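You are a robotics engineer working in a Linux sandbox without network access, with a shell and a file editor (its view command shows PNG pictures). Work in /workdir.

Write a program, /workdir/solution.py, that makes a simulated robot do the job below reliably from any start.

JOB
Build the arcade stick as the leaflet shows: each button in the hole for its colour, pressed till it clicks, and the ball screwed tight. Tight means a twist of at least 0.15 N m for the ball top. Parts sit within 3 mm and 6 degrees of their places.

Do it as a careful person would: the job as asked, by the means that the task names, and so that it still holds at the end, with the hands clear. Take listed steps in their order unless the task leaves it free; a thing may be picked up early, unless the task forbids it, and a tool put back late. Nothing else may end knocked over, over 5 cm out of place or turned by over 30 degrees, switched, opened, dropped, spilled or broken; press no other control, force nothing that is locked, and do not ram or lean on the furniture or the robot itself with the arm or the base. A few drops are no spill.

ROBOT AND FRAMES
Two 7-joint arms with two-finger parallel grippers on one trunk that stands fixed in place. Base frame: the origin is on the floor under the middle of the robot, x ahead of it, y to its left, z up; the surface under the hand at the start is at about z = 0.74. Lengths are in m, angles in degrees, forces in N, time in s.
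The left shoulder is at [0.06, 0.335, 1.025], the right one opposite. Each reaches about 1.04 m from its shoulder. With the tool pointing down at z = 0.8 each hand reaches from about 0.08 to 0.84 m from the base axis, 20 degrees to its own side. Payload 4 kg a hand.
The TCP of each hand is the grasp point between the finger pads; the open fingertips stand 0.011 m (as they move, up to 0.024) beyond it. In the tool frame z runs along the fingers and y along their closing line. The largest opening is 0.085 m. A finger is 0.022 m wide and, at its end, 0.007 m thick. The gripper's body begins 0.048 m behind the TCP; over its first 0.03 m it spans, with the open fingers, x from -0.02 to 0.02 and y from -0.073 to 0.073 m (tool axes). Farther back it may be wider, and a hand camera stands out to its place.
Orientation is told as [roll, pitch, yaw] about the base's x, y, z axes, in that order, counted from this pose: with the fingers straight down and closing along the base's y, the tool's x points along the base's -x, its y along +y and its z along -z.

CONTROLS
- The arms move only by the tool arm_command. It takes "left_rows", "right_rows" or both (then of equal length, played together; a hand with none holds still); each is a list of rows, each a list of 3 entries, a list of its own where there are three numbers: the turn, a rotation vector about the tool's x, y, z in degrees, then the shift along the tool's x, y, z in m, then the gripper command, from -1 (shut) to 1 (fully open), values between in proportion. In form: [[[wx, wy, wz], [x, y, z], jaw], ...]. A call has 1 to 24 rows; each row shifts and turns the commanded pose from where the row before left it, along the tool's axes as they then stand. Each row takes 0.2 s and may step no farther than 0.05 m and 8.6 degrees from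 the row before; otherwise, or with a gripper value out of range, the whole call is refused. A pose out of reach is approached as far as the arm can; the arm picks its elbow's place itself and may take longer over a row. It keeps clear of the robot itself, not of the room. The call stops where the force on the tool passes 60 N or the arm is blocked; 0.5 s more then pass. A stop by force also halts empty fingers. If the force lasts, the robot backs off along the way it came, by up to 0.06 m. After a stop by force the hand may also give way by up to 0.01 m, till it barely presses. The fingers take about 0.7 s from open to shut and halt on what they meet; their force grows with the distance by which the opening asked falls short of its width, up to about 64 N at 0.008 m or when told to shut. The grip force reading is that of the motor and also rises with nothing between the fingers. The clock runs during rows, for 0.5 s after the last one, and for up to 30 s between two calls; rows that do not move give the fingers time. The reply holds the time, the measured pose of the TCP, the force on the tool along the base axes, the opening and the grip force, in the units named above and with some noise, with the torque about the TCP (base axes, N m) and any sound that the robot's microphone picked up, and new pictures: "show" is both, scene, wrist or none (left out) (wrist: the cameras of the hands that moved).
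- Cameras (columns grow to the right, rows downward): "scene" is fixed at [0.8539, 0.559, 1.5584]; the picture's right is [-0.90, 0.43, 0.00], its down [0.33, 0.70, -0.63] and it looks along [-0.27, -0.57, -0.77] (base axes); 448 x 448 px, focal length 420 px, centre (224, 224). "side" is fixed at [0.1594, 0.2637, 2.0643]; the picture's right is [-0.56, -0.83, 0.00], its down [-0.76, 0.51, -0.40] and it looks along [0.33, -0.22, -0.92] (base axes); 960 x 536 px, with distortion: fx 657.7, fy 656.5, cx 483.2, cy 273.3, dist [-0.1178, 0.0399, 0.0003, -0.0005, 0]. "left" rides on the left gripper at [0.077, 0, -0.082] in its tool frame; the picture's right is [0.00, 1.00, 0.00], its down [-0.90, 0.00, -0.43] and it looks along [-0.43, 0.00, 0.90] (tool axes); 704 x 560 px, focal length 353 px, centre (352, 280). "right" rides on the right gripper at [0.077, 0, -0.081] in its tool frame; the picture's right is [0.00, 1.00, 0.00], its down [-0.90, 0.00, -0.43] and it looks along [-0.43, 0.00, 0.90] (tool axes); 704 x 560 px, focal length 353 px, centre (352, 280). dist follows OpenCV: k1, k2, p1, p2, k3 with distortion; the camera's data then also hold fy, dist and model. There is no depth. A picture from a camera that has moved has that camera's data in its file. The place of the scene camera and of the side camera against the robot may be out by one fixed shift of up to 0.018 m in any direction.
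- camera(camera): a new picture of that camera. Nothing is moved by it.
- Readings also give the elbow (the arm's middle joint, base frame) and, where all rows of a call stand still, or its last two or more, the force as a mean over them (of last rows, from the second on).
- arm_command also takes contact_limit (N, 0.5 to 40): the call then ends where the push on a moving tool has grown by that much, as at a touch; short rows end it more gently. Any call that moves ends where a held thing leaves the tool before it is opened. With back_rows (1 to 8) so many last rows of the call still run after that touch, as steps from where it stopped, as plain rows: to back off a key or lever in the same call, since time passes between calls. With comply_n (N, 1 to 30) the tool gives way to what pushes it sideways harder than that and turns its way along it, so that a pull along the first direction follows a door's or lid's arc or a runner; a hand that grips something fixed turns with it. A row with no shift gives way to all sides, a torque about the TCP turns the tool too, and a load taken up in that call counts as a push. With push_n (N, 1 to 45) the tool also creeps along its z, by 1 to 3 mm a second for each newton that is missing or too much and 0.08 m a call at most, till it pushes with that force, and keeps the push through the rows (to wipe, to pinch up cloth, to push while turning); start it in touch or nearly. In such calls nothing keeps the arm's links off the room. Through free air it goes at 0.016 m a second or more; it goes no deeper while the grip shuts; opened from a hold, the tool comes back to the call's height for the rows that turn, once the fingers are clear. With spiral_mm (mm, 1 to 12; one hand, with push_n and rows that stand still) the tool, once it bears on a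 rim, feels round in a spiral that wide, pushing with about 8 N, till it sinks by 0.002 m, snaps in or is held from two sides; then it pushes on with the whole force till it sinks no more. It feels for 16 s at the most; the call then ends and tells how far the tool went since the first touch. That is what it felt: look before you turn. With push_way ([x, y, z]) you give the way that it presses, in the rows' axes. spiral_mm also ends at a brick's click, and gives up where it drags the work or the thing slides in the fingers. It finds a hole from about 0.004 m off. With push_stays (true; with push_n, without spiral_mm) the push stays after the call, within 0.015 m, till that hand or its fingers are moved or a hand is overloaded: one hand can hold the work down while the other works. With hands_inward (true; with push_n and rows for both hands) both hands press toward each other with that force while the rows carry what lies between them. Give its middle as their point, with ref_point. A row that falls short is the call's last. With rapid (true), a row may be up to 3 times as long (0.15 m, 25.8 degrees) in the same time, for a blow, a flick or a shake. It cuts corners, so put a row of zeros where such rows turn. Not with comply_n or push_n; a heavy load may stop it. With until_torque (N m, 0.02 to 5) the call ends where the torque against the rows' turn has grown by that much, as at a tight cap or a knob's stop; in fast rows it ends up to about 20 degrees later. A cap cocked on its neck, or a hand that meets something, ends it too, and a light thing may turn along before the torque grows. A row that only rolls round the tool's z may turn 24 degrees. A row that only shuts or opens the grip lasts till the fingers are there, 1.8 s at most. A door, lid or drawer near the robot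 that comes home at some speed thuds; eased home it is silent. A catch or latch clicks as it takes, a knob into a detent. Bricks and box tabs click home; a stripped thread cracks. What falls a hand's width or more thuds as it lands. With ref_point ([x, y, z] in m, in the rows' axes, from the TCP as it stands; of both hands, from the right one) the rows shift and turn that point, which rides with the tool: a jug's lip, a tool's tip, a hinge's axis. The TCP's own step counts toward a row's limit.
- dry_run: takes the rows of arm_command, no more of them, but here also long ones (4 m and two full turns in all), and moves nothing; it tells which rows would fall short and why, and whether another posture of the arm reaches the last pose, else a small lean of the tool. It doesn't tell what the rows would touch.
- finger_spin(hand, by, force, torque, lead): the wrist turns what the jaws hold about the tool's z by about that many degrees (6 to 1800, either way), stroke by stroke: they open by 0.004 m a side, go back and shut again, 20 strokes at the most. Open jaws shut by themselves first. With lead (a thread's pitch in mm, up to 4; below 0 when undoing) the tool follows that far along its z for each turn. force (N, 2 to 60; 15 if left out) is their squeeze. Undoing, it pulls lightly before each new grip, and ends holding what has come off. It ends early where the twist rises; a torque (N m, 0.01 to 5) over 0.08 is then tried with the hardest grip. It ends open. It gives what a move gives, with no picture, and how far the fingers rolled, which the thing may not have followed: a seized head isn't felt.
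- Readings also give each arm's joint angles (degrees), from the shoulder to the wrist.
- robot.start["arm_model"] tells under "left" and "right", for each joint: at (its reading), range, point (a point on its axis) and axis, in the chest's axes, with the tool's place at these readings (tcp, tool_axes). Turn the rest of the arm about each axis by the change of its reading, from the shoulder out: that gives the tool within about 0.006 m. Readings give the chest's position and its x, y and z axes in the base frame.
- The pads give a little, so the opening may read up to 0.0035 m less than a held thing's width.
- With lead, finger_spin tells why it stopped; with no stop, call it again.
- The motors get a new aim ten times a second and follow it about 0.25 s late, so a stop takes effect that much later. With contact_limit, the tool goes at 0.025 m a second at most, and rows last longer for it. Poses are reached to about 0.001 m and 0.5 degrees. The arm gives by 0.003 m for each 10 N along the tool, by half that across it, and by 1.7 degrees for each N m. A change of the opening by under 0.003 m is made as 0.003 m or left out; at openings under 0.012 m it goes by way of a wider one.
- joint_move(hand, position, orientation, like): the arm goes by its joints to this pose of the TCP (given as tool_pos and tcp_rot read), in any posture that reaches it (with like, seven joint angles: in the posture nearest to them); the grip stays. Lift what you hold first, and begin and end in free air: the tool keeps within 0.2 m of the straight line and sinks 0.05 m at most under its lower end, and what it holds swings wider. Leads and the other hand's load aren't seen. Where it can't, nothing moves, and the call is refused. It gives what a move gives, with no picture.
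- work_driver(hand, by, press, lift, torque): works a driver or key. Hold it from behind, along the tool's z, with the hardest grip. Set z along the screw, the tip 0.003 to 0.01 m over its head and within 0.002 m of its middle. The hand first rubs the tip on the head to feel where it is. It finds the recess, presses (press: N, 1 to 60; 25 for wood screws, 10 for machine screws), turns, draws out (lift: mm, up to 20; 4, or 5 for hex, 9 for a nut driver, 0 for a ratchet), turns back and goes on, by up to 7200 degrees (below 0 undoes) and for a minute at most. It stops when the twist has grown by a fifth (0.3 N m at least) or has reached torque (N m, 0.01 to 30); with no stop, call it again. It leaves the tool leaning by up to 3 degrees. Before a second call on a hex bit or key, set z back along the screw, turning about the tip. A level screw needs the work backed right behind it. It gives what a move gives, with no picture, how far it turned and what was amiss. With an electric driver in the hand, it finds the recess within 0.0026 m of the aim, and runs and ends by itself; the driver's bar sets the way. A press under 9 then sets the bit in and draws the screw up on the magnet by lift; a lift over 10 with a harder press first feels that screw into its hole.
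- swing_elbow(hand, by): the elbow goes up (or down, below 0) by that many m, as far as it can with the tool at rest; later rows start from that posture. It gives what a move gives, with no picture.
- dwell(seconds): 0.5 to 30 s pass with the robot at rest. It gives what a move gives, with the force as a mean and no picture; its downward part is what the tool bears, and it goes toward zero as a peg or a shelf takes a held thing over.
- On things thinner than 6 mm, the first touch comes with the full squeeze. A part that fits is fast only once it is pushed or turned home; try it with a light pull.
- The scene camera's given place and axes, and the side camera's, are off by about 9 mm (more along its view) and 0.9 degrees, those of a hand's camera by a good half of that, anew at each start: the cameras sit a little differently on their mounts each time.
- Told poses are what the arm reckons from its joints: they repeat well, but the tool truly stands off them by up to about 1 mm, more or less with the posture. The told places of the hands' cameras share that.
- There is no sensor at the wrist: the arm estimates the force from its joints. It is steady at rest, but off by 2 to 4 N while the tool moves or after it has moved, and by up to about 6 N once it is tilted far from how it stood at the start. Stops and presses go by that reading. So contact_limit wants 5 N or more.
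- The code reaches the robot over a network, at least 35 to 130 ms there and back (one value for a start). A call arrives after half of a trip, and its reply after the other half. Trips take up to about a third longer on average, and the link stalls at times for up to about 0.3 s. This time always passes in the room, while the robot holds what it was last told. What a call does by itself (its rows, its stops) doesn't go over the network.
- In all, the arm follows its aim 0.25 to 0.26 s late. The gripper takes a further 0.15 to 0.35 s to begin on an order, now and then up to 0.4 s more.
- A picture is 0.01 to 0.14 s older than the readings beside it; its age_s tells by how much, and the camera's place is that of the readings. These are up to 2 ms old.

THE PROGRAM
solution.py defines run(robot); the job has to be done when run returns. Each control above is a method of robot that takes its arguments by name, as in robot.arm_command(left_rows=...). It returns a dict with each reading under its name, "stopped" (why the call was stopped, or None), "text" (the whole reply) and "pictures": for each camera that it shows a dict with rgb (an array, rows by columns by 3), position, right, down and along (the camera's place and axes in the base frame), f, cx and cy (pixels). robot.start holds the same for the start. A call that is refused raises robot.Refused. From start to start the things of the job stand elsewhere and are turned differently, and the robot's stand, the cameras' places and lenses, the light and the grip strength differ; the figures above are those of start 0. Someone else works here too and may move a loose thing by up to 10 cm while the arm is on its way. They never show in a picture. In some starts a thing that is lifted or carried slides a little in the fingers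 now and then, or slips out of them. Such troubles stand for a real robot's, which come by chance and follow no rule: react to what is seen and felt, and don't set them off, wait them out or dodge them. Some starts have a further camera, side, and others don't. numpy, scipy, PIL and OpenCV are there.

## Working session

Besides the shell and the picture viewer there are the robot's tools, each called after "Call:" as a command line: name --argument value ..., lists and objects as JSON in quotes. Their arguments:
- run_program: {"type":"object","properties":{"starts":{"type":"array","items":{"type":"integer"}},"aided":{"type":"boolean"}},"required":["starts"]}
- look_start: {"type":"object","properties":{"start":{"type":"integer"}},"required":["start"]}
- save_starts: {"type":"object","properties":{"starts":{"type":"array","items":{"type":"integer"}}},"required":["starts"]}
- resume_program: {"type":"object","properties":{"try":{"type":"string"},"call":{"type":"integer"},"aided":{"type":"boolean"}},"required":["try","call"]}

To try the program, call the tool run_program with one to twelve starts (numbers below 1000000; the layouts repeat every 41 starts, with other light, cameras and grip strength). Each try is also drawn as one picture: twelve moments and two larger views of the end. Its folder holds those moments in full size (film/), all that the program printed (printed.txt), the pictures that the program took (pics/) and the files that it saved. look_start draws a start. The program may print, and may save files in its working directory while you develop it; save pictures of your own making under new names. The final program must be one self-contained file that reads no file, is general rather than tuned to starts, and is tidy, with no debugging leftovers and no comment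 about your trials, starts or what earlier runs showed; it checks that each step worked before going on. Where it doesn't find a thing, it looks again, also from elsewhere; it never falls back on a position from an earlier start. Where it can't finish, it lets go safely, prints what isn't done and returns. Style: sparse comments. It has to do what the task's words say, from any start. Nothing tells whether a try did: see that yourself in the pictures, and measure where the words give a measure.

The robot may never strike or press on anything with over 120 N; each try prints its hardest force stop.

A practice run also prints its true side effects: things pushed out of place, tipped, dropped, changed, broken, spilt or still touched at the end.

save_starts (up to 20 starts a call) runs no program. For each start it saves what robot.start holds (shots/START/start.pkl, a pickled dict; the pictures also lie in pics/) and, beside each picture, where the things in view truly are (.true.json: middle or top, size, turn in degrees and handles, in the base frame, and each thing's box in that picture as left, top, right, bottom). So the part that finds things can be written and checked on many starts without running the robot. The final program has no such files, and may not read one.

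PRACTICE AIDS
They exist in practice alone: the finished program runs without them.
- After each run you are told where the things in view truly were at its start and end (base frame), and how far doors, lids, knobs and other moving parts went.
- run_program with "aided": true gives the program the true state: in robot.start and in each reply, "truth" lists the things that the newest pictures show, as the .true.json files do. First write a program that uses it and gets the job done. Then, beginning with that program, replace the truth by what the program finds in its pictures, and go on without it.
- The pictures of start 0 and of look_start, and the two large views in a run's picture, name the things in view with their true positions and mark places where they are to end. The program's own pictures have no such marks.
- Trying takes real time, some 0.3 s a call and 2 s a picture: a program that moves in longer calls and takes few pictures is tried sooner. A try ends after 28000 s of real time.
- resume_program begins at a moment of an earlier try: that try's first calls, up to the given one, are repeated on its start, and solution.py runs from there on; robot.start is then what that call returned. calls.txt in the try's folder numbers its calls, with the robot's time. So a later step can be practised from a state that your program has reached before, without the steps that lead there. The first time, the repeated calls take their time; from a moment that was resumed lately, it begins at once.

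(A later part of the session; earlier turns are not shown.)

```bash
cd /workdir && cat src/a_core.py src/b_view.py
```

```text
"""Builds the arcade stick: buttons as the leaflet shows, then sleeve, dust washer and ball."""
import copy
import math
import re
from collections import namedtuple
from functools import cached_property
from itertools import chain

import cv2
import numpy as np
from scipy.ndimage import gaussian_filter1d, map_coordinates
from scipy.spatial.transform import Rotation

UP = np.array([0.0, 0.0, 1.0])
DOWNWARD = np.diag([-1.0, 1.0, -1.0])
TABLE_Z = 0.74
TRAY_Z = TABLE_Z + 0.004
PANEL_Z = TABLE_Z + 0.055
CARRY_Z = PANEL_Z + 0.088
OPEN = 0.085
SPARE = 0.008
SQUEEZE = 0.006
WRIST = 0.3095
REACH = 0.722

# The panel in its own frame. Holes: far row, near row, MENU, START.
HOLES = np.array([(-4, 4, 0), (29, 18, 0), (65, 18, 0), (101, 12, 0), (-8, -35, 0), (25, -21, 0),
                  (61, -21, 0), (97, -27, 0), (-118, 74, 0), (-78, 74, 0)]) / 1000
HOLE_RADII = [0.015] * 8 + [0.012] * 2
SHAFT = np.array([-0.088, -0.012, 0.0])
SHAFT_HEIGHT = 0.036
CASE_HALF = np.array([0.15, 0.105])
BAND = np.array([(-142.3, -58.25, 0), (-23.07, -77.53, 0), (34, -65.83, 0), (142.3, -77.6, 0)]) / 1000
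PLATE = np.array([(-142.3, -55, 0), (-142.3, 97.4, 0), (142.3, 97.4, 0), (142.3, -74, 0)]) / 1000


class Kind:
    """A round part, in mm from its foot: a stack of cylinders (radius, bottom, top, rounding below
    and above), lines on it (radius, height, kind of edge), the height at which it is gripped and
    how far the fingertips reach past that. Its own frame starts at the grip. Its foot ends at the
    seat's height over the panel and may be let go once it is under the caught height. Leans are
    the angles at which it can rest on a flat top."""

    def __init__(self, name, stack, lines=(), grip=0, bite=0, seat=0, caught=0, leans=(0,)):
        self.name, self.leans = name, leans
        self.foot, self.bite, self.seat, self.caught = np.array([grip, bite, seat, caught]) / 1000
        self.stack = (np.array(stack) - (0, grip, grip, 0, 0)) / 1000
        self.lines = [(radius / 1000, (height - grip) / 1000, edge) for radius, height, edge in lines]
        self.width, self.top = 2 * self.stack[:, 0].max(), self.stack[-1, 2]

    @cached_property
    def rims(self):
        return np.vstack([radius * ring(16) + z * UP for radius, *ends in self.stack[:, :3] for z in ends])

    def depth(self, R):
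        """How far its lowest point lies under the grip point when it is turned so."""
        return self.foot if self is BALL else -(self.rims @ R[2]).min()


STEP, DARK_LINE, ORANGE_LINE, ANY_EDGE = range(4)
BUTTON = dict(grip=19.5, bite=5, seat=-17.4, caught=-2.5, leans=(0, 83, 131, 180))
BIG = Kind('button', ((14.6, 0, 17.4, 2.5, 0), (16.35, 17.4, 21.5, 0, 1.5), (12.25, 21.5, 26.3, 0, 1.4)),
           [(12.6, 21.4, DARK_LINE), (13.1, 0, ANY_EDGE)], **BUTTON)
SMALL = Kind('small button', ((11.65, 0, 17.4, 2.5, 0), (13.4, 17.4, 21.5, 0, 1.5), (9.25, 21.5, 26.3, 0, 1.4)),
             [(9.6, 21.4, DARK_LINE), (10.1, 0, ANY_EDGE)], **BUTTON)
SLEEVE = Kind('sleeve', ((6.2, 0, 27.2, 0, 0.5),), [(5.4, 27.2, ANY_EDGE)], grip=19, bite=7, caught=20, leans=(0, 90))
WASHER = Kind('dust washer', ((18.85, 0, 2.2, 0, 0),), [(6.8, 1, ANY_EDGE)], grip=1, bite=4, caught=20)
BALL = Kind('ball top', ((17.15, -1.65, 32.65, 17.15, 17.15),), grip=15.5, bite=6, seat=27, caught=34)
POST = Kind('shaft', ((4.5, 0, 1000 * SHAFT_HEIGHT, 0, 0),))
BUTTONS = (BIG, SMALL)

HUES = {'red': (-15, 12), 'orange': (14, 33), 'yellow': (35, 75), 'green': (95, 175), 'blue': (195, 245)}


class Trouble(Exception):
    """A step did not work this time."""


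def unit(v):
    return v / np.linalg.norm(v, axis=-1, keepdims=True)


def norm(v):
    return float(np.linalg.norm(v))


def ring(n):
    a = np.arange(n) * 2 * math.pi / n
    return np.column_stack([np.cos(a), np.sin(a), np.zeros(n)])


def grid(*axes):
    return np.stack(np.meshgrid(*axes, indexing='ij'), -1).reshape(-1, len(axes))


def turn(vector):
    return Rotation.from_rotvec(vector).as_matrix()


def attitude(yaw, tilt=0.0):
    """Turned by yaw, with the lower end leaning that way by tilt (degrees)."""
    return Rotation.from_euler('yz', [-tilt, yaw], degrees=True).as_matrix()


def heading(v):
    return math.degrees(math.atan2(v[1], v[0]))


def lean(axis):
    return math.degrees(math.acos(np.clip(axis[2], -1, 1)))


class Pose(namedtuple('Pose', 'p R')):
    def at(self, X):
        return self.p + np.asarray(X) @ self.R.T

    def local(self, X):
        return (np.asarray(X) - self.p) @ self.R

    def then(self, other):
        return Pose(self.at(other.p), self.R @ other.R)

    def inverse(self):
        return Pose(-self.p @ self.R, self.R.T)

    def nudged(self, x):
        return self.then(Pose(x[:3], turn(x[3:6])))

    def toward(self, other):
        """The nudge that leads to the other pose."""
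        return np.concatenate([self.local(other.p), Rotation.from_matrix(self.R.T @ other.R).as_rotvec()])

    def shifted(self, v):
        return Pose(self.p + v, self.R)


def upright(pose):
    return pose.R[2, 2] > 0.98


def solve(residuals, x, sigma, scale):
    """Robust least squares over pixel residuals, with a prior of x around zero."""
    for _ in range(4):
        r = residuals(x)
        J = np.column_stack([residuals(x + e) - r for e in np.eye(len(x)) * 1e-6]) / 1e-6
        weighted = J.T / (1 + (r / scale) ** 2)
        x = x - np.linalg.solve(weighted @ J + np.diag(sigma ** -2), weighted @ r + x * sigma ** -2)
    return x


def spread(millimetres, degrees):
    return np.concatenate([np.array(millimetres) / 1000, np.radians(degrees)])


def tip_reach(width):
    """How far the fingertips stand beyond the TCP at this opening."""
    s = width / 0.1142 - 0.099
    return 0.011 + 0.0571 * (math.sqrt(1 - s * s) - 0.764)


def finger_boxes(width):
    """Pad, backing and linkage of the finger at +y, as ranges along the tool's axes."""
    y, z = width / 2, tip_reach(width)
    return (((-0.011, 0.011), (y, y + 0.0075), (z - 0.038, z)),
            ((-0.008, 0.008), (y + 0.007, y + 0.0155), (z - 0.04, z - 0.006)),
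            ((-0.014, 0.02), (y, 0.075), (-0.05, z - 0.036)))


class View:
    """A picture with its camera. The mount is the error of the camera's told pose."""

    def __init__(self, picture, tool, width, mount):
        self.rgb = np.asarray(picture['rgb'], np.float32)
        self.shape = self.rgb.shape[:2]
        self.f = picture['f']
        self.centre = np.array([picture['cx'], picture['cy']]) - 0.5
        u, _, v = np.linalg.svd(np.column_stack([picture[k] for k in ('right', 'down', 'along')]))
        self.told = Pose(np.array(picture['position'], float), u @ v)
        self.tool, self.width = tool, width
        self.remount(mount)

    def remount(self, mount):
        self.camera = self.told.nudged(mount)
        return self

    def project(self, X):
        q = self.camera.local(X)
        return q[..., :2] / np.maximum(q[..., 2:], 1e-3) * self.f + self.centre

    def on_level(self, uv, z):
        q = (np.asarray(uv, float) - self.centre) / self.f
        ray = np.concatenate([q, np.ones(q.shape[:-1] + (1,))], -1) @ self.camera.R.T
        return self.camera.p + ray * (z - self.camera.p[2]) / np.minimum(ray[..., 2:], -0.05)

    def pixels(self, uv):
        at = np.clip(uv.round(), 0, (self.shape[1] - 1, self.shape[0] - 1)).astype(int)
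        return at[..., 1], at[..., 0]

    def cover(self, mask, points, grow=3):
        if self.camera.local(points)[:, 2].min() > 0.01:
            hull = cv2.convexHull(self.project(points).round().astype(np.int32))
            cv2.fillConvexPoly(mask, hull, 1)
            cv2.polylines(mask, [hull], True, 1, 2 * grow)

    def hidden(self, parts=(), fingers=True):
        """Mask of the picture's rim, the gripper and the given parts (kind, pose)."""
        mask = np.pad(np.zeros(np.subtract(self.shape, 8), np.uint8), 4, constant_values=1)
        if fingers:
            for box in finger_boxes(self.width):
                for side in (1, -1):
                    self.cover(mask, self.tool.at(grid(*box) * (1, side, 1)))
            mask[int(self.project(self.tool.at([0, 0, -0.035]))[1]):] = 1
        for kind, pose in parts:
            self.cover(mask, pose.at(kind.rims))
        return mask

    @cached_property
    def hsv(self):
        return cv2.cvtColor(cv2.GaussianBlur(self.rgb, (0, 0), 1) / 255, cv2.COLOR_RGB2HSV)

    def coloured(self, colour):
        hue, saturation, value = self.hsv.transpose(2, 0, 1)
        if colour in HUES:
            low, high = HUES[colour]
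            return ((hue - low) % 360 < high - low) & (saturation > 0.42)
        around = cv2.medianBlur((value * 255).astype(np.uint8), 101) / 255
        if colour == 'white':
            return (saturation < 0.42) & (value > 0.5 * around)
        return (value < 0.75 * around) & (saturation * value < 0.12)

    @cached_property
    def edginess(self):
        """How much each pixel looks like an edge, then like a dark line, for eight directions across it."""
        image = cv2.GaussianBlur(np.log(self.rgb + 25), (0, 0), 1.1)
        gx, gy = (cv2.Sobel(image, cv2.CV_32F, k, 1 - k, scale=1 / 8) for k in (1, 0))
        xx, xy, yy = (cv2.Sobel(image.mean(2), cv2.CV_32F, k, 2 - k, scale=1 / 4) for k in (2, 1, 0))
        ways = ring(16)[:8].astype(np.float32)
        slope = np.stack([np.sqrt(((gx * c + gy * s) ** 2).mean(2)) for c, s, _ in ways])
        bend = np.stack([xx * c * c + 2 * xy * c * s + yy * s * s for c, s, _ in ways])
        answer = np.maximum(np.concatenate([slope - 1.5 * np.roll(slope, 4, 0), bend]), 0)
        return np.sqrt(np.minimum(answer / 0.09, 1))

    def normals(self, pose, marks):
        X, along, across, _ = marks
        uv = self.project(pose.at(X))
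        tangent = self.project(pose.at(X + 1e-4 * along)) - uv
        n = unit(tangent[:, ::-1] * (1, -1) + 1e-12)
        side = ((self.project(pose.at(X + 1e-4 * across)) - uv) * n).sum(1, keepdims=True)
        return uv, np.where(side < 0, -n, n)

    def match(self, pose, marks, reach, hidden):
        """Searches across each mark for its edge. Gives marks, edges, normals and how many were sought."""
        uv, n = self.normals(pose, marks)
        seen = hidden[self.pixels(uv)] == 0
        X, kind, uv, n = marks[0][seen], marks[3][seen], uv[seen], n[seen]
        t = np.arange(-reach - 3, reach + 3.01, 0.5)
        at = (uv[:, None] + t[:, None] * n[:, None]).transpose(2, 0, 1)[::-1]
        rgb = np.stack([map_coordinates(self.rgb[..., k], at, order=1, mode='nearest') for k in range(3)], -1)
        grey = rgb.mean(2)
        slope = gaussian_filter1d(rgb, 1.6, axis=1, order=1) * 5
        answers = (slope.mean(2),
                   gaussian_filter1d(grey, 1.8, axis=1, order=2) * 12,
                   gaussian_filter1d(rgb[..., 2] - rgb[..., 0], 3.0, axis=1, order=2) * 30,
                   np.sqrt((slope ** 2).mean(2)))
        answer = np.choose(kind[:, None], answers) / (grey.mean(1, keepdims=True) + 25)
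        peak = (answer[:, 1:-1] >= answer[:, :-2]) & (answer[:, 1:-1] >= answer[:, 2:]) & (answer[:, 1:-1] > 0.05)
        nearness = np.exp(-(t[1:-1] / reach) ** 2) * (abs(t[1:-1]) <= reach)
        score = np.sqrt(np.maximum(answer[:, 1:-1], 0)) * peak * nearness
        i, k = score.argmax(1) + 1, np.arange(len(X))
        a, b, c = answer[k, i - 1], answer[k, i], answer[k, i + 1]
        offset = t[i] + 0.25 * np.clip((a - c) / np.minimum(a - 2 * b + c, -1e-9), -1, 1)
        found = score.max(1) > 0
        return X[found], (uv + offset[:, None] * n)[found], n[found], len(X)

    def misfit(self, pose, match):
        X, edge, n, _ = match
        return ((self.project(pose.at(X)) - edge) * n).sum(1)


def fit(sights, pose, marks_at, sigma, reaches):
    """Fits a thing's marks to the sights (view, hidden). Gives its pose and the share of marks that agree."""
    def residuals(x):
        return np.concatenate([view.misfit(pose.nudged(x), match) for (view, _), match in zip(sights, matches)])

    x = np.zeros(6)
    for reach in reaches:
        at = pose.nudged(x)
        matches = [view.match(at, marks_at(view, at), reach, hidden) for view, hidden in sights]
        x = solve(residuals, x, sigma, reach / 4)
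    return pose.nudged(x), (abs(residuals(x)) < 0.8).sum() / max(sum(match[3] for match in matches), 40)


# Marks are points on a thing's edges: place, direction, the lighter or outer side, kind of edge.
def circle_marks(centre, radius, kind, n=48):
    u = ring(n)
    return centre + radius * u, np.cross(UP, u), u, np.full(n, kind)


def line_marks(a, b, across, kind, step):
    a, b = np.array(a, float), np.array(b, float)
    n = max(2, round(norm(b - a) / step))
    X = a + (np.arange(n)[:, None] + 0.5) / n * (b - a)
    return X, np.tile(unit(b - a), (n, 1)), np.tile(across, (n, 1)), np.full(n, kind)


def joined(groups):
    return [np.concatenate(column) for column in zip(*groups)]


def panel_marks(filled=()):
    groups = [circle_marks(HOLES[j], r - 0.00005, STEP) for j, r in enumerate(HOLE_RADII) if j not in filled]
    groups.append(circle_marks(SHAFT, 0.0328, DARK_LINE, 72))
    for corners, side, kind in ((PLATE, -1, STEP), (BAND, 1, STEP), (BAND + (0, 0.00503, 0), 1, ORANGE_LINE)):
        for a, b in zip(corners, corners[1:]):
            groups.append(line_marks(a, b, side * np.cross(UP, unit(b - a)), kind, 0.003))
    return joined(groups)


def finger_marks(width):
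    """The outline of both pads in the tool frame; their rounded corners are left out."""
    y, z = width / 2 + 0.0006, tip_reach(width)
    lines = np.array((((0.0108, y + 0.002, z - 0.0031), (0.0108, y + 0.006, z - 0.0031), (0, 0, 1)),
                      ((-0.005, y, z + 0.0011), (0.005, y, z + 0.0011), (0, -1, 0)),
                      ((-0.0117, y, z - 0.011), (-0.0117, y, z - 0.033), (0, -1, 0))))
    return joined(line_marks(a, b, side, STEP, norm(b - a) / 10)
                  for a, b, side in np.vstack([lines, lines * (1, -1, 1)]))


def part_marks(kind, pose, eye, floor=-1.0):
    """The outline and lines of a part as they are seen from the eye, above the floor's height."""
    eye = pose.local(eye)
    if kind is BALL:
        radius, toward = kind.width / 2, unit(eye)
        a = unit(np.cross(toward, (0.3, 1, 0.2)))
        u = ring(96)[:, :2] @ np.array([a, np.cross(toward, a)])
        s = radius / norm(eye)
        X = radius * (s * toward + math.sqrt(1 - s * s) * u)
        return X, np.cross(toward, u), u, np.full(len(X), ANY_EDGE)
    groups = [circle_marks(height * UP, radius, edge) for radius, height, edge in kind.lines]
    for radius, bottom, top, below, above in kind.stack:
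        for height, rounding, end in ((bottom, below, -1), (top, above, 1)):
            X, along, u, edge = circle_marks((height - end * rounding) * UP, radius - rounding, ANY_EDGE,
                                             round(radius * 4000))
            out = unit(np.cross(along, eye - X))
            out *= np.sign((out * u).sum(1, keepdims=True))
            keep = out[:, 2] * end > 0
            groups.append([column[keep] for column in (X + rounding * out, along, u, edge)])
        graze = math.degrees(math.acos(min(1.0, radius / max(norm(eye[:2]), 1e-6))))
        for side in (-1, 1) if top - bottom > 0.005 and graze > 30 else ():
            u = attitude(heading(eye) + side * graze)[:, 0]
            groups.append(line_marks(radius * u + (bottom + below) * UP, radius * u + (top - above) * UP,
                                     u, ANY_EDGE, 0.0012))
    marks = joined(groups)
    X = marks[0]
    path = X[:, None] + np.geomspace(0.002, 0.045, 24)[:, None] * unit(eye - X)[:, None]
    reach, height = np.hypot(path[..., 0], path[..., 1]), path[..., 2]
    seen = pose.at(X)[:, 2] > floor
    for radius, bottom, top, below, above in kind.stack if kind is not WASHER else ():
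        seen &= ~((reach < radius - 0.0003) & (height > bottom + below / 2) & (height < top - above / 2)).any(1)
    return [column[seen] for column in marks]


def fit_part(sights, kind, pose, sigma, reaches, floor=-1.0):
    return fit(sights, pose, lambda view, at: part_marks(kind, at, view.camera.p, floor), sigma, reaches)


def fit_case(view, case, filled, hidden):
    marks = panel_marks(filled)
    return fit([(view, hidden)], case, lambda *_: marks, spread((10, 10, 1), (0.2, 0.2, 3)), (8, 4, 2, 2))


def search_case(view):
    """Slides the panel's edges over a top view of the picture, at every yaw."""
    step, half = 0.0025, 72
    xs, ys = np.arange(0.2, 1.1, step), np.arange(-0.45, 0.55, step)
    uv = view.project(grid(xs, ys, [PANEL_Z])).reshape(len(xs), len(ys), 2).astype(np.float32)
    top = cv2.remap(cv2.GaussianBlur(np.log(view.rgb.mean(2) + 25), (0, 0), 1), uv, None, cv2.INTER_LINEAR)
    slope = np.dstack(np.gradient(cv2.GaussianBlur(top, (0, 0), 1.2)))
    slope /= np.linalg.norm(slope, axis=2, keepdims=True) + 0.04
    slope[view.hidden()[view.pixels(uv)] > 0] = 0
    X, _, across, kind = panel_marks()
    best = (-1, None)
    for yaw in range(0, 360, 3):
        R = attitude(yaw)
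        cells = ((X @ R.T)[kind == STEP, :2] / step).round().astype(int) + half
        template = np.zeros((2 * half + 1, 2 * half + 1, 2), np.float32)
        template[cells[:, 0], cells[:, 1]] = (across @ R.T)[kind == STEP, :2]
        _, score, _, (j, i) = cv2.minMaxLoc(cv2.matchTemplate(slope, template, cv2.TM_CCORR))
        if score > best[0]:
            best = score, Pose(np.array([xs[i + half], ys[j + half], PANEL_Z]), R)
    return best[1]


def levelled(case):
    return Pose(np.append(case.p[:2], PANEL_Z), attitude(heading(case.R[:, 0])))


def calibrate(views, case, filled, parts):
    """Finds the camera's mount and the case from several pictures of the panel."""
    panel = panel_marks(filled)
    # Unknowns: the mount, the case, and how the arm truly stands off in each view.
    sigma = np.concatenate([spread((5, 5, 5), (1, 1, 1)), spread((20, 20, 0.1), (0.02, 0.02, 5))]
                           + [spread((0.1, 0.1, 0.1), (0.02, 0.02, 0.02))] * len(views))
    x = np.zeros(len(sigma))

    def cases(x):
        return [(view.remount(x[:6]), case.nudged(x[6:12]).nudged(off))
                for view, off in zip(views, x[12:].reshape(-1, 6))]

    def residuals(x):
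        return np.concatenate([view.misfit(pose, match) for (view, pose), match in zip(cases(x), matches)])

    for reach in (14, 9, 5, 3, 2):
        matches = [view.match(pose, panel, reach, view.hidden(parts)) for view, pose in cases(x)]
        x = solve(residuals, x, sigma, reach / 4)
    DEV['calib'] = x  #DEV
    share = (abs(residuals(x)) < 0.8).sum() / max(sum(match[3] for match in matches), 1)
    return x[:6], levelled(case.nudged(x[6:12])), share


def finger_offset(views):
    """Where the camera sees the fingers, against their told place in the tool frame."""
    stack = np.stack([view.rgb for view in views])
    lighter = np.argsort(stack.mean(3), 0)[len(views) // 2:, ..., None]
    view = copy.copy(views[0])
    view.rgb = np.take_along_axis(stack, lighter, 0).mean(0)
    pads = finger_marks(view.width)
    seen, share = fit([(view, view.hidden(fingers=False))], view.tool, lambda *_: pads,
                      spread((2, 2, 1), (0.2, 0.2, 0.3)), (12, 8, 4, 2))
    DEV['fingers'] = share  #DEV
    return view.tool.local(seen.p) if share > 0.6 else np.zeros(3)


def over(case, point, margin=0.0):
    return (abs(case.local(point)[:2]) < CASE_HALF + margin).all()


def floor_under(case, point):
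    """The height under which the panel hides a part at this point."""
    return case.p[2] if over(case, point) else -1.0


def outline_scores(view, kind, pose, shifts, floor=-1.0):
    """How well the part's edges fit the picture after each of these shifts (pixels)."""
    marks = part_marks(kind, pose, view.camera.p, floor)
    uv, n = view.normals(pose, marks)
    direction = (np.arctan2(n[:, 1], n[:, 0]) * 8 / math.pi).round().astype(int) % 8 + 8 * (marks[3] == DARK_LINE)
    return view.edginess[(direction, *view.pixels(uv + np.asarray(shifts)[:, None]))].sum(1) / max(len(uv), 40)


def rests(kind, tumbled):
    """The ways in which a part may lie: its turn, the height of its grip point, and whether that is on the case."""
    ways = [(0, TRAY_Z + (0.012 if kind is WASHER else 0))]
    if tumbled:
        ways += [(angle, level) for angle in kind.leans for level in (TABLE_Z + 0.002, PANEL_Z)]
        ways += [(angle, PANEL_Z + kind.seat) for angle in ((0, 33, 62) if kind in BUTTONS else (0,))]
    turns = [(attitude(yaw, angle), level) for angle, level in ways for yaw in range(0, 360, 20 if angle % 180 else 360)]
    return [(R, level + kind.depth(R), level > PANEL_Z - 0.03) for R, level in turns]


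def guesses(view, hidden, kind, colour, case, tumbled, around=None):
    """For each patch of the picture and each rest, the pose whose outline fits best; the best come first."""
    tint = view.coloured(colour) & (hidden == 0)
    pixels = grid(np.arange(0, view.shape[1], 2), np.arange(0, view.shape[0], 2))
    pixels = pixels[cv2.blur(tint.astype(np.float32), (41, 41))[view.pixels(pixels)] > 0.05]
    if around is not None:
        pixels = pixels[np.linalg.norm(view.on_level(pixels, around[2]) - around, axis=1) < 0.03]
    patches, ways, found = (pixels // 32) @ (100, 1), rests(kind, tumbled), []
    for patch in np.unique(patches):
        members = pixels[patches == patch]
        middle = members.mean(0)
        for R, height, on_case in ways:
            pose = Pose(view.on_level(middle, height), R)
            if not over(case, pose.p, 0.01) if on_case else over(case, pose.p, -0.005):
                continue
            skin = view.project(pose.at(0.6 * kind.rims[::3])) - middle
            places = members[tint[view.pixels(members[:, None] + skin)].mean(1) > (0.5 if colour in HUES else 0.7)]
            if len(places) and (abs(pose.p[:2] - (0.6, 0)) < (0.4, 0.6)).all():
                scores = outline_scores(view, kind, pose, places - middle, case.p[2] if on_case else -1.0)
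                found.append((scores.max(), Pose(view.on_level(places[scores.argmax()], height), R)))
    return [pose for score, pose in sorted(found, key=lambda guess: -guess[0]) if score > 0.3]


def likeness(sights, kind, pose, sigma, reaches, floor=-1.0):
    """Fits a part to the sights. Gives its pose and a score, which nears 2 for a sharp and whole outline."""
    pose, share = fit_part(sights, kind, pose, sigma, reaches, floor)
    return pose, share + np.mean([outline_scores(view, kind, pose, [(0, 0)], floor)[0] for view, _ in sights])


LEAST = {'white': 0.85, 'black': 1.3, **dict.fromkeys(HUES, 0.95)}
Found = namedtuple('Found', 'kind colour pose score')


def spot(view, hidden, kind, colour, case, tumbled):
    """All parts of this kind and colour in one picture."""
    sigma = spread((3, 3, 3), (8, 8, 0.05)) if tumbled else spread((3, 3, 0.05), (0.05,) * 3)
    tried, found = [], []
    for guess in guesses(view, hidden, kind, colour, case, tumbled):
        if len(tried) < 6 and all(norm(view.project(guess.p) - place) > 28 for place in tried):
            tried.append(view.project(guess.p))
            found.append(Found(kind, colour, *likeness([(view, hidden)], kind, guess, sigma, (3, 2),
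                                                       floor_under(case, guess.p))))
    return [part for part in found if part.score > LEAST[colour]]


def examine(sights, kind, colour, case, point):
    """The poses that fit a part lying in any way near the point: none, one, or two where its ends are alike."""
    fits = [likeness(sights, kind, guess, spread((4, 4, 4), (10, 10, 0.05)), (10, 6, 3, 2), floor_under(case, guess.p))
            for view, hidden in sights for guess in guesses(view, hidden, kind, colour, case, True, point)[:6]]
    DEV['fits'] = fits  #DEV
    pose, score = max(fits, key=lambda fit: fit[1], default=(None, 0))
    if score < LEAST[colour] - 0.1:
        return []
    poses = [pose] + [pose.then(Pose(UP * (kind.top - kind.foot), attitude(0, 180)))] * (kind is SLEEVE)
    pose = max(poses, key=lambda pose: pose.R[2, 2])
    if kind not in (BALL, WASHER) and abs(pose.R[2, 2]) < 0.97:
        return poses
    level = Pose(pose.p, attitude(0, 180 if kind in BUTTONS and pose.R[2, 2] < 0 else 0))
    return [fit_part(sights, kind, level, spread((3, 3, 3), (0.05,) * 3), (5, 3, 2), floor_under(case, pose.p))[0]]
```

```bash
cd /workdir && cat src/c_arm.py src/d_plan.py
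```

```text
class Arm:
    """One arm with its gripper and camera. Poses are those of the fingers as the camera sees them."""

    def __init__(self, robot, name):
        self.robot, self.name = robot, name
        self.side = 1 if name == 'left' else -1
        self.shoulder = np.array([0.06, 0.335 * self.side, 1.025])
        self.mount, self.offset = np.zeros(6), Pose(np.zeros(3), np.eye(3))
        self.reply, self.sounds = robot.start, []
        self.opening = OPEN
        self.aim = self.pose

    def reading(self, what):
        return self.reply[f'{self.name}_{what}']

    @property
    def pose(self):
        R = Rotation.from_euler('xyz', self.reading('tcp_rot'), degrees=True).as_matrix() @ DOWNWARD
        return Pose(np.array(self.reading('tool_pos')), R).then(self.offset)

    @property
    def width(self):
        return self.reading('width')

    @property
    def force(self):
        return np.array(self.reading('wrist_force'))

    def call(self, control, **arguments):
        try:
            self.reply = control(**arguments)
        except self.robot.Refused as refusal:
            self.aim = self.pose
            raise Trouble(f'a call was refused: {refusal}')
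        self.sounds += re.findall(r'heard:([^\n]*)', self.reply['text'])
        dev_reply(self)  #DEV

    def heard(self, sound):
        return any(sound in text for text in self.sounds)

    def bearing(self, point):
        return heading(point - self.shoulder)

    def yaws(self, point):
        """Yaws that keep the last joint within its range; the first has the camera on the robot's side."""
        return self.bearing(point) + self.side * np.arange(20, 171, 5)

    def reaches(self, pose):
        """The wrist is within reach, does not stand out to the wall, and the tool hardly leans inward."""
        wrist = pose.at((0, 0, -WRIST))
        return (0.3 < norm(wrist - self.shoulder) < REACH
                and self.side * wrist[1] < max(0.44, self.side * pose.p[1] + 0.01)
                and pose.R[:, 2] @ attitude(self.bearing(pose.p))[:, 0] > -0.35)

    def rows_to(self, pose, step):
        """Rows count in tenths of a millimetre and hundredths of a degree; each makes up for the one before."""
        start, end = (each.then(self.offset.inverse()) for each in (self.aim, pose))
        spin = start.toward(end)[3:]
        n = max(1, math.ceil(norm(end.p - start.p) / step), math.ceil(math.degrees(norm(spin)) / 8.3))
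        at, rows = start, []
        for share in np.arange(1, n + 1) / n:
            gap = at.toward(Pose(start.p + share * (end.p - start.p), start.R @ turn(share * spin)))
            shift, degrees = gap[:3].round(4), np.degrees(gap[3:]).round(2)
            at = at.nudged(np.concatenate([shift, np.radians(degrees)]))
            rows.append([degrees.tolist(), shift.tolist(), 2 * self.opening / OPEN - 1])
        self.aim = at.then(self.offset)
        return rows

    def turns_to(self, R):
        spin = Rotation.from_matrix(self.aim.R.T @ R).as_rotvec()
        n = max(1, math.ceil(math.degrees(norm(spin)) / 8))
        return [self.aim.R @ turn(spin * k / n) for k in range(1, n + 1)]

    def attempt(self, *poses, step=0.04, **options):
        """Goes through the poses; tells whether nothing stopped the arm."""
        rows = [row for pose in poses for row in self.rows_to(pose, step)]
        for k in range(0, len(rows), 24):
            self.call(self.robot.arm_command, **{f'{self.name}_rows': rows[k:k + 24]}, **options)
            if self.reply['stopped']:
                self.aim = self.pose
                return False
        return True

    def lower(self, pose, step, limit):
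        """Goes straight down to the pose; tells whether it got there without a touch."""
        free = self.attempt(pose, step=step, contact_limit=limit)
        if not free:
            self.aim = pose.shifted(UP * (self.pose.p[2] - pose.p[2]))
        return free

    def feel_down(self, force, spiral):
        """Pushes down and feels round for the way in."""
        rest = self.force
        self.attempt(self.aim, self.aim, push_n=force, spiral_mm=spiral, push_way=(-UP @ self.aim.R).tolist())
        if norm((self.force - rest)[:2]) > 6:
            self.attempt(*[self.aim] * 6, comply_n=3)
        self.aim = self.pose

    def move(self, *poses, step=0.04):
        """Goes through free air."""
        for way in (poses, poses[-1:]):
            if not self.attempt(*way, step=step):
                raise Trouble(f'the {self.name} arm was stopped: {self.reply["stopped"]}')
            if norm(self.pose.p - self.aim.p) < 0.006:
                return
            self.aim = self.pose
        raise Trouble(f'the {self.name} arm fell short')

    def rise(self, height):
        """Straight up till the TCP is this high, and drawn in where that is out of reach."""
        if self.aim.p[2] < height - 0.002:
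            way = [self.aim.shifted(UP * min(0.03, height - self.aim.p[2]))]
            top = self.aim.shifted(UP * (height - self.aim.p[2]))
            while norm(top.at((0, 0, -WRIST)) - self.shoulder) > REACH:
                top = top.shifted(0.003 * unit((self.shoulder - top.p) * (1, 1, 0)))
            self.move(*way, top, step=0.025)

    def tuck_elbow(self):
        """Keeps the elbow over the line from shoulder to wrist, away from the walls."""
        outward = self.side * unit(np.cross(UP, self.pose.at((0, 0, -WRIST)) - self.shoulder))
        if (self.reading('elbow') - self.shoulder) @ outward > 0.07:
            self.call(self.robot.swing_elbow, hand=self.name, by=0.15)

    def travel(self, pose):
        self.rise(min(CARRY_Z, pose.p[2]))
        self.tuck_elbow()
        start, end = ((self.side * heading(-each.R[:, 0]) + 90) % 360 for each in (self.aim, pose))
        if abs(end - start) > 150:
            self.move(Pose(np.array([0.5, 0.25 * self.side, 0.95]), attitude(90 * self.side) @ DOWNWARD))
        self.move(pose)

    def trim(self):
        """Takes a share of the gap between aim and reading as an error of the reckoned aim."""
        self.aim = self.aim.nudged(0.3 * self.aim.toward(self.pose))

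    def grip(self, opening):
        self.opening = min(max(opening, 0.0), OPEN)
        self.attempt(self.aim)

    def close_on(self, width, squeeze, tries):
        """Squeezes a thing of this width; one that lies askew turns and narrows. Gives the width to expect."""
        for _ in range(tries - 1):
            self.grip(width - squeeze)
            if self.width > width - 0.003:
                return width
            width = self.width
        self.grip(width - squeeze)
        return width

    def look(self, tag=''):
        self.attempt(self.aim, self.aim)
        self.trim()
        reply = self.robot.camera(camera=self.name)
        dev_look(self, reply['pictures'][self.name], tag, reply.get('truth'))  #DEV
        return View(reply['pictures'][self.name], self.pose, self.width, self.mount)

    def vantage(self, point, height, twist=25):
        """A pose from which the camera sees the point, leaning only as far as the reach needs."""
        bearing = self.bearing(point)
        for tilt in range(0, 50, 5):
            R = attitude(bearing, tilt) @ attitude(self.side * twist) @ DOWNWARD
            pose = Pose(point - R @ (-0.01, 0, max(height, (CARRY_Z + 0.015 - point[2]) / -R[2, 2])), R)
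            if self.reaches(pose):
                break
        return pose

    def park(self):
        self.travel(Pose(np.array([0.45, 0.34 * self.side, 1.0]), attitude(30 * self.side) @ DOWNWARD))


def gripper_points(width):
    """Points on what may touch first: pads, backings, linkages, the body and the camera."""
    finger = [grid(np.linspace(*xs, 5), np.linspace(*ys, 3), zs[1] - np.array([0, 0.007, 0.015]))
              for xs, ys, zs in finger_boxes(width)[:2]]
    tip = tip_reach(width)
    finger += [grid((-0.014, 0, 0.014), [width / 2 + 0.022], [tip - 0.036]),
               grid((-0.02, 0, 0.02), (0.045, 0.07), [tip - 0.06]),
               grid((-0.04, 0.04), (0.01, 0.04), (-0.08, -0.12)),
               grid((0.06, 0.08, 0.1), (0.008, 0.03, 0.05), [-0.07])]
    finger = np.vstack(finger)
    return np.vstack([finger, finger * (1, -1, 1)])


def gaps(points, parts, case):
    """Sideways and upward distance of each point from the case and from each cylinder of the parts."""
    sideways = [(abs(case.local(points)[:, :2]) - CASE_HALF).max(1)]
    upward = [points[:, 2] - case.p[2]]
    for kind, pose in parts:
        apart = np.linalg.norm(points[:, :2] - pose.p[:2], axis=1)
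        for radius, _, top in kind.stack[:, :3]:
            sideways.append(apart - radius)
            upward.append(points[:, 2] - pose.p[2] - top)
    return np.array(sideways), np.array(upward)


def gripping(point, yaw, tilt, width, bite):
    """The tool's pose that has the point between its pads, toward their lower corner."""
    R = attitude(yaw, tilt) @ DOWNWARD
    return Pose(point - R @ (0.01 * math.sin(math.radians(tilt)), 0, tip_reach(width) - bite), R)


def pivot(start, end, height):
    """The point at this height about which the tool has turned."""
    shift, R = end.then(start.inverse())
    return np.append(np.linalg.solve(np.eye(2) - R[:2, :2], shift[:2] + R[:2, 2] * height), height)


def at_carry_height(pose):
    return pose.shifted(UP * (CARRY_Z - pose.p[2]))


# A grasp holds the part's pose turned to match the tool. Its goal is the yaw at which the part goes
# into its place, or else the tool's pose that sets a fallen part down in a better way.
Grasp = namedtuple('Grasp', 'cost part tool width tilt')
Plan = namedtuple('Plan', 'cost grasp yaw set_down')
TILTS = range(0, 41, 4)
STEEP_TILTS = range(-56, 33, 4)


def holds(arm, kind, pose, most_askew):
    """Where the fingers can close on a part: a cost for closing askew or on its ends, the yaw, the part's pose,
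    the point between the pads and the part's width there."""
    axis, yaws = pose.R[:, 2], arm.yaws(pose.p)
    if abs(axis[2]) > 0.98:
        return [(0, yaw, Pose(pose.p, attitude(yaw, lean(axis))), pose.p, kind.width) for yaw in yaws]
    found = []
    for angle in range(0, 360, 10):
        yaw, period = heading(axis) + angle, 90 if abs(axis[2]) < 0.25 else 180
        askew = min(angle % period, -angle % period)
        if abs((yaw - yaws.mean() + 180) % 360 - 180) <= 90 and askew <= most_askew:
            closing = attitude(yaw)[:, 1]
            for point in (pose.p, pose.p - 0.005 * axis):
                span = (pose.at(kind.rims) - point) @ closing
                cost = 0.1 * askew ** 1.7 + 6 * abs(closing @ axis)
                found.append((cost, yaw, pose, point + closing * (span.min() + span.max()) / 2, np.ptp(span)))
    return found


def grasps(arm, kind, pose, others, case, most_askew=40):
    """All ways to take a part with the fingers clear of its neighbours, at most touching what it lies on."""
    support = case.p[2] if over(case, pose.p) else min(pose.p[2] - kind.depth(pose.R), TRAY_Z)
    for askew, yaw, part, point, width in holds(arm, kind, pose, most_askew):
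        shut, apart = gripper_points(width), gripper_points(width + SPARE)
        for tilt in TILTS if upright(pose) else STEEP_TILTS:
            tool = gripping(point, yaw, tilt, width, kind.bite)
            tool = tool.shifted(UP * max(0, support - 0.0005 - tool.at(shut)[:, 2].min()))
            across, _, along = tool.local(pose.p)
            bite = min(tip_reach(width) - along, 0.012 - abs(across))
            if bite < 0.0005 or not arm.reaches(at_carry_height(tool)):
                continue
            clear = np.maximum(*gaps(tool.at(apart), others, case)).min()
            if clear > -0.001:
                twist = arm.side * (yaw - arm.bearing(pose.p)) % 360
                cost = 3000 * max(0, 0.004 - clear) + 1500 * max(0, 0.004 - bite) + 0.01 * twist + 0.12 * abs(tilt)
                yield Grasp(cost + askew, part, tool, width, tilt)


def room(kind, tool, fitted, case):
    """How far the tool can go down from this pose, with room to let go."""
    points = tool.at(np.vstack([gripper_points(kind.width + extra) for extra in (0, 0.004)]))
    sideways, upward = gaps(points, [part for part in fitted if kind in BUTTONS or part[0] in BUTTONS], case)
    return upward[sideways < 0.001].min(initial=1.0) - 0.001


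def placings(arm, kind, seat, fitted, case):
    """For each tilt of the tool that reaches the seat, the cost and yaw of the best way there."""
    best = {}
    for tilt in TILTS:
        for k, yaw in enumerate(arm.yaws(seat)[:22]):
            tool = gripping(seat, yaw, tilt, kind.width, kind.bite)
            if arm.reaches(at_carry_height(tool)):
                short = -room(kind, tool, fitted, case) if kind in BUTTONS else 0
                option = 80000 * max(0, short - 0.006) ** 2 + 0.05 * k, yaw
                best[tilt] = min(best.get(tilt, option), option)
    return best


def set_downs(arm, kind, choices, spot, fitted, case, look_ahead=True):
    """Plans that stand a fallen part up on a bare spot, or else lay it there so that the next grasp can."""
    turns = [attitude(yaw, tilt) @ DOWNWARD for yaw in arm.yaws(spot)[::3] for tilt in STEEP_TILTS]
    tools = [Pose(spot + UP * 0.02 - 0.02 * R[:, 2], R) for R in turns]
    turns = np.array([tool.R for tool in tools if arm.reaches(at_carry_height(tool))
                      and np.maximum(*gaps(tool.at(gripper_points(0.05)), fitted, case)).min() > 0.01])
    headings, onward = np.arange(0, 360, 20), np.full(18, 100.0)
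    for k, yaw in enumerate(headings if look_ahead else ()):
        R = attitude(yaw, -kind.leans[1])
        second = grasps(arm, kind, Pose(spot + UP * kind.depth(R), R), fitted, case, 0)
        onward[k] = min([100] + [plan.cost for plan in set_downs(arm, kind, second, spot, fitted, case, False)])
    for grasp in choices if len(turns) else ():
        held = grasp.tool.inverse().then(grasp.part)
        x, y, z = (turns @ held.R[:, 2]).T
        leans = np.degrees(np.arctan2(np.hypot(x, y), z))
        part, fingers = ((turns[:, 2] @ (points - held.p).T).min(1)
                         for points in (held.at(kind.rims), gripper_points(grasp.width + 0.004)))
        laid = 30 + 0.3 * abs(leans - 85) + np.interp(np.degrees(np.arctan2(y, x)), headings, onward, period=360)
        costs = np.select([leans < 500 * kind.width + 5, abs(leans - 85) < 20, leans > 170],
                          [0.8 * leans, laid, 150], np.inf)
        costs += 4000 * np.maximum(0, part - fingers + 0.001) + 16 * (1 + turns[:, 2, 2])
        k = costs.argmin()
        if np.isfinite(costs[k]):
            tool = Pose(spot - UP * min(part[k], fingers[k] - 0.001) - turns[k] @ held.p, turns[k])
            yield Plan(grasp.cost + costs[k], grasp, None, tool)
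```

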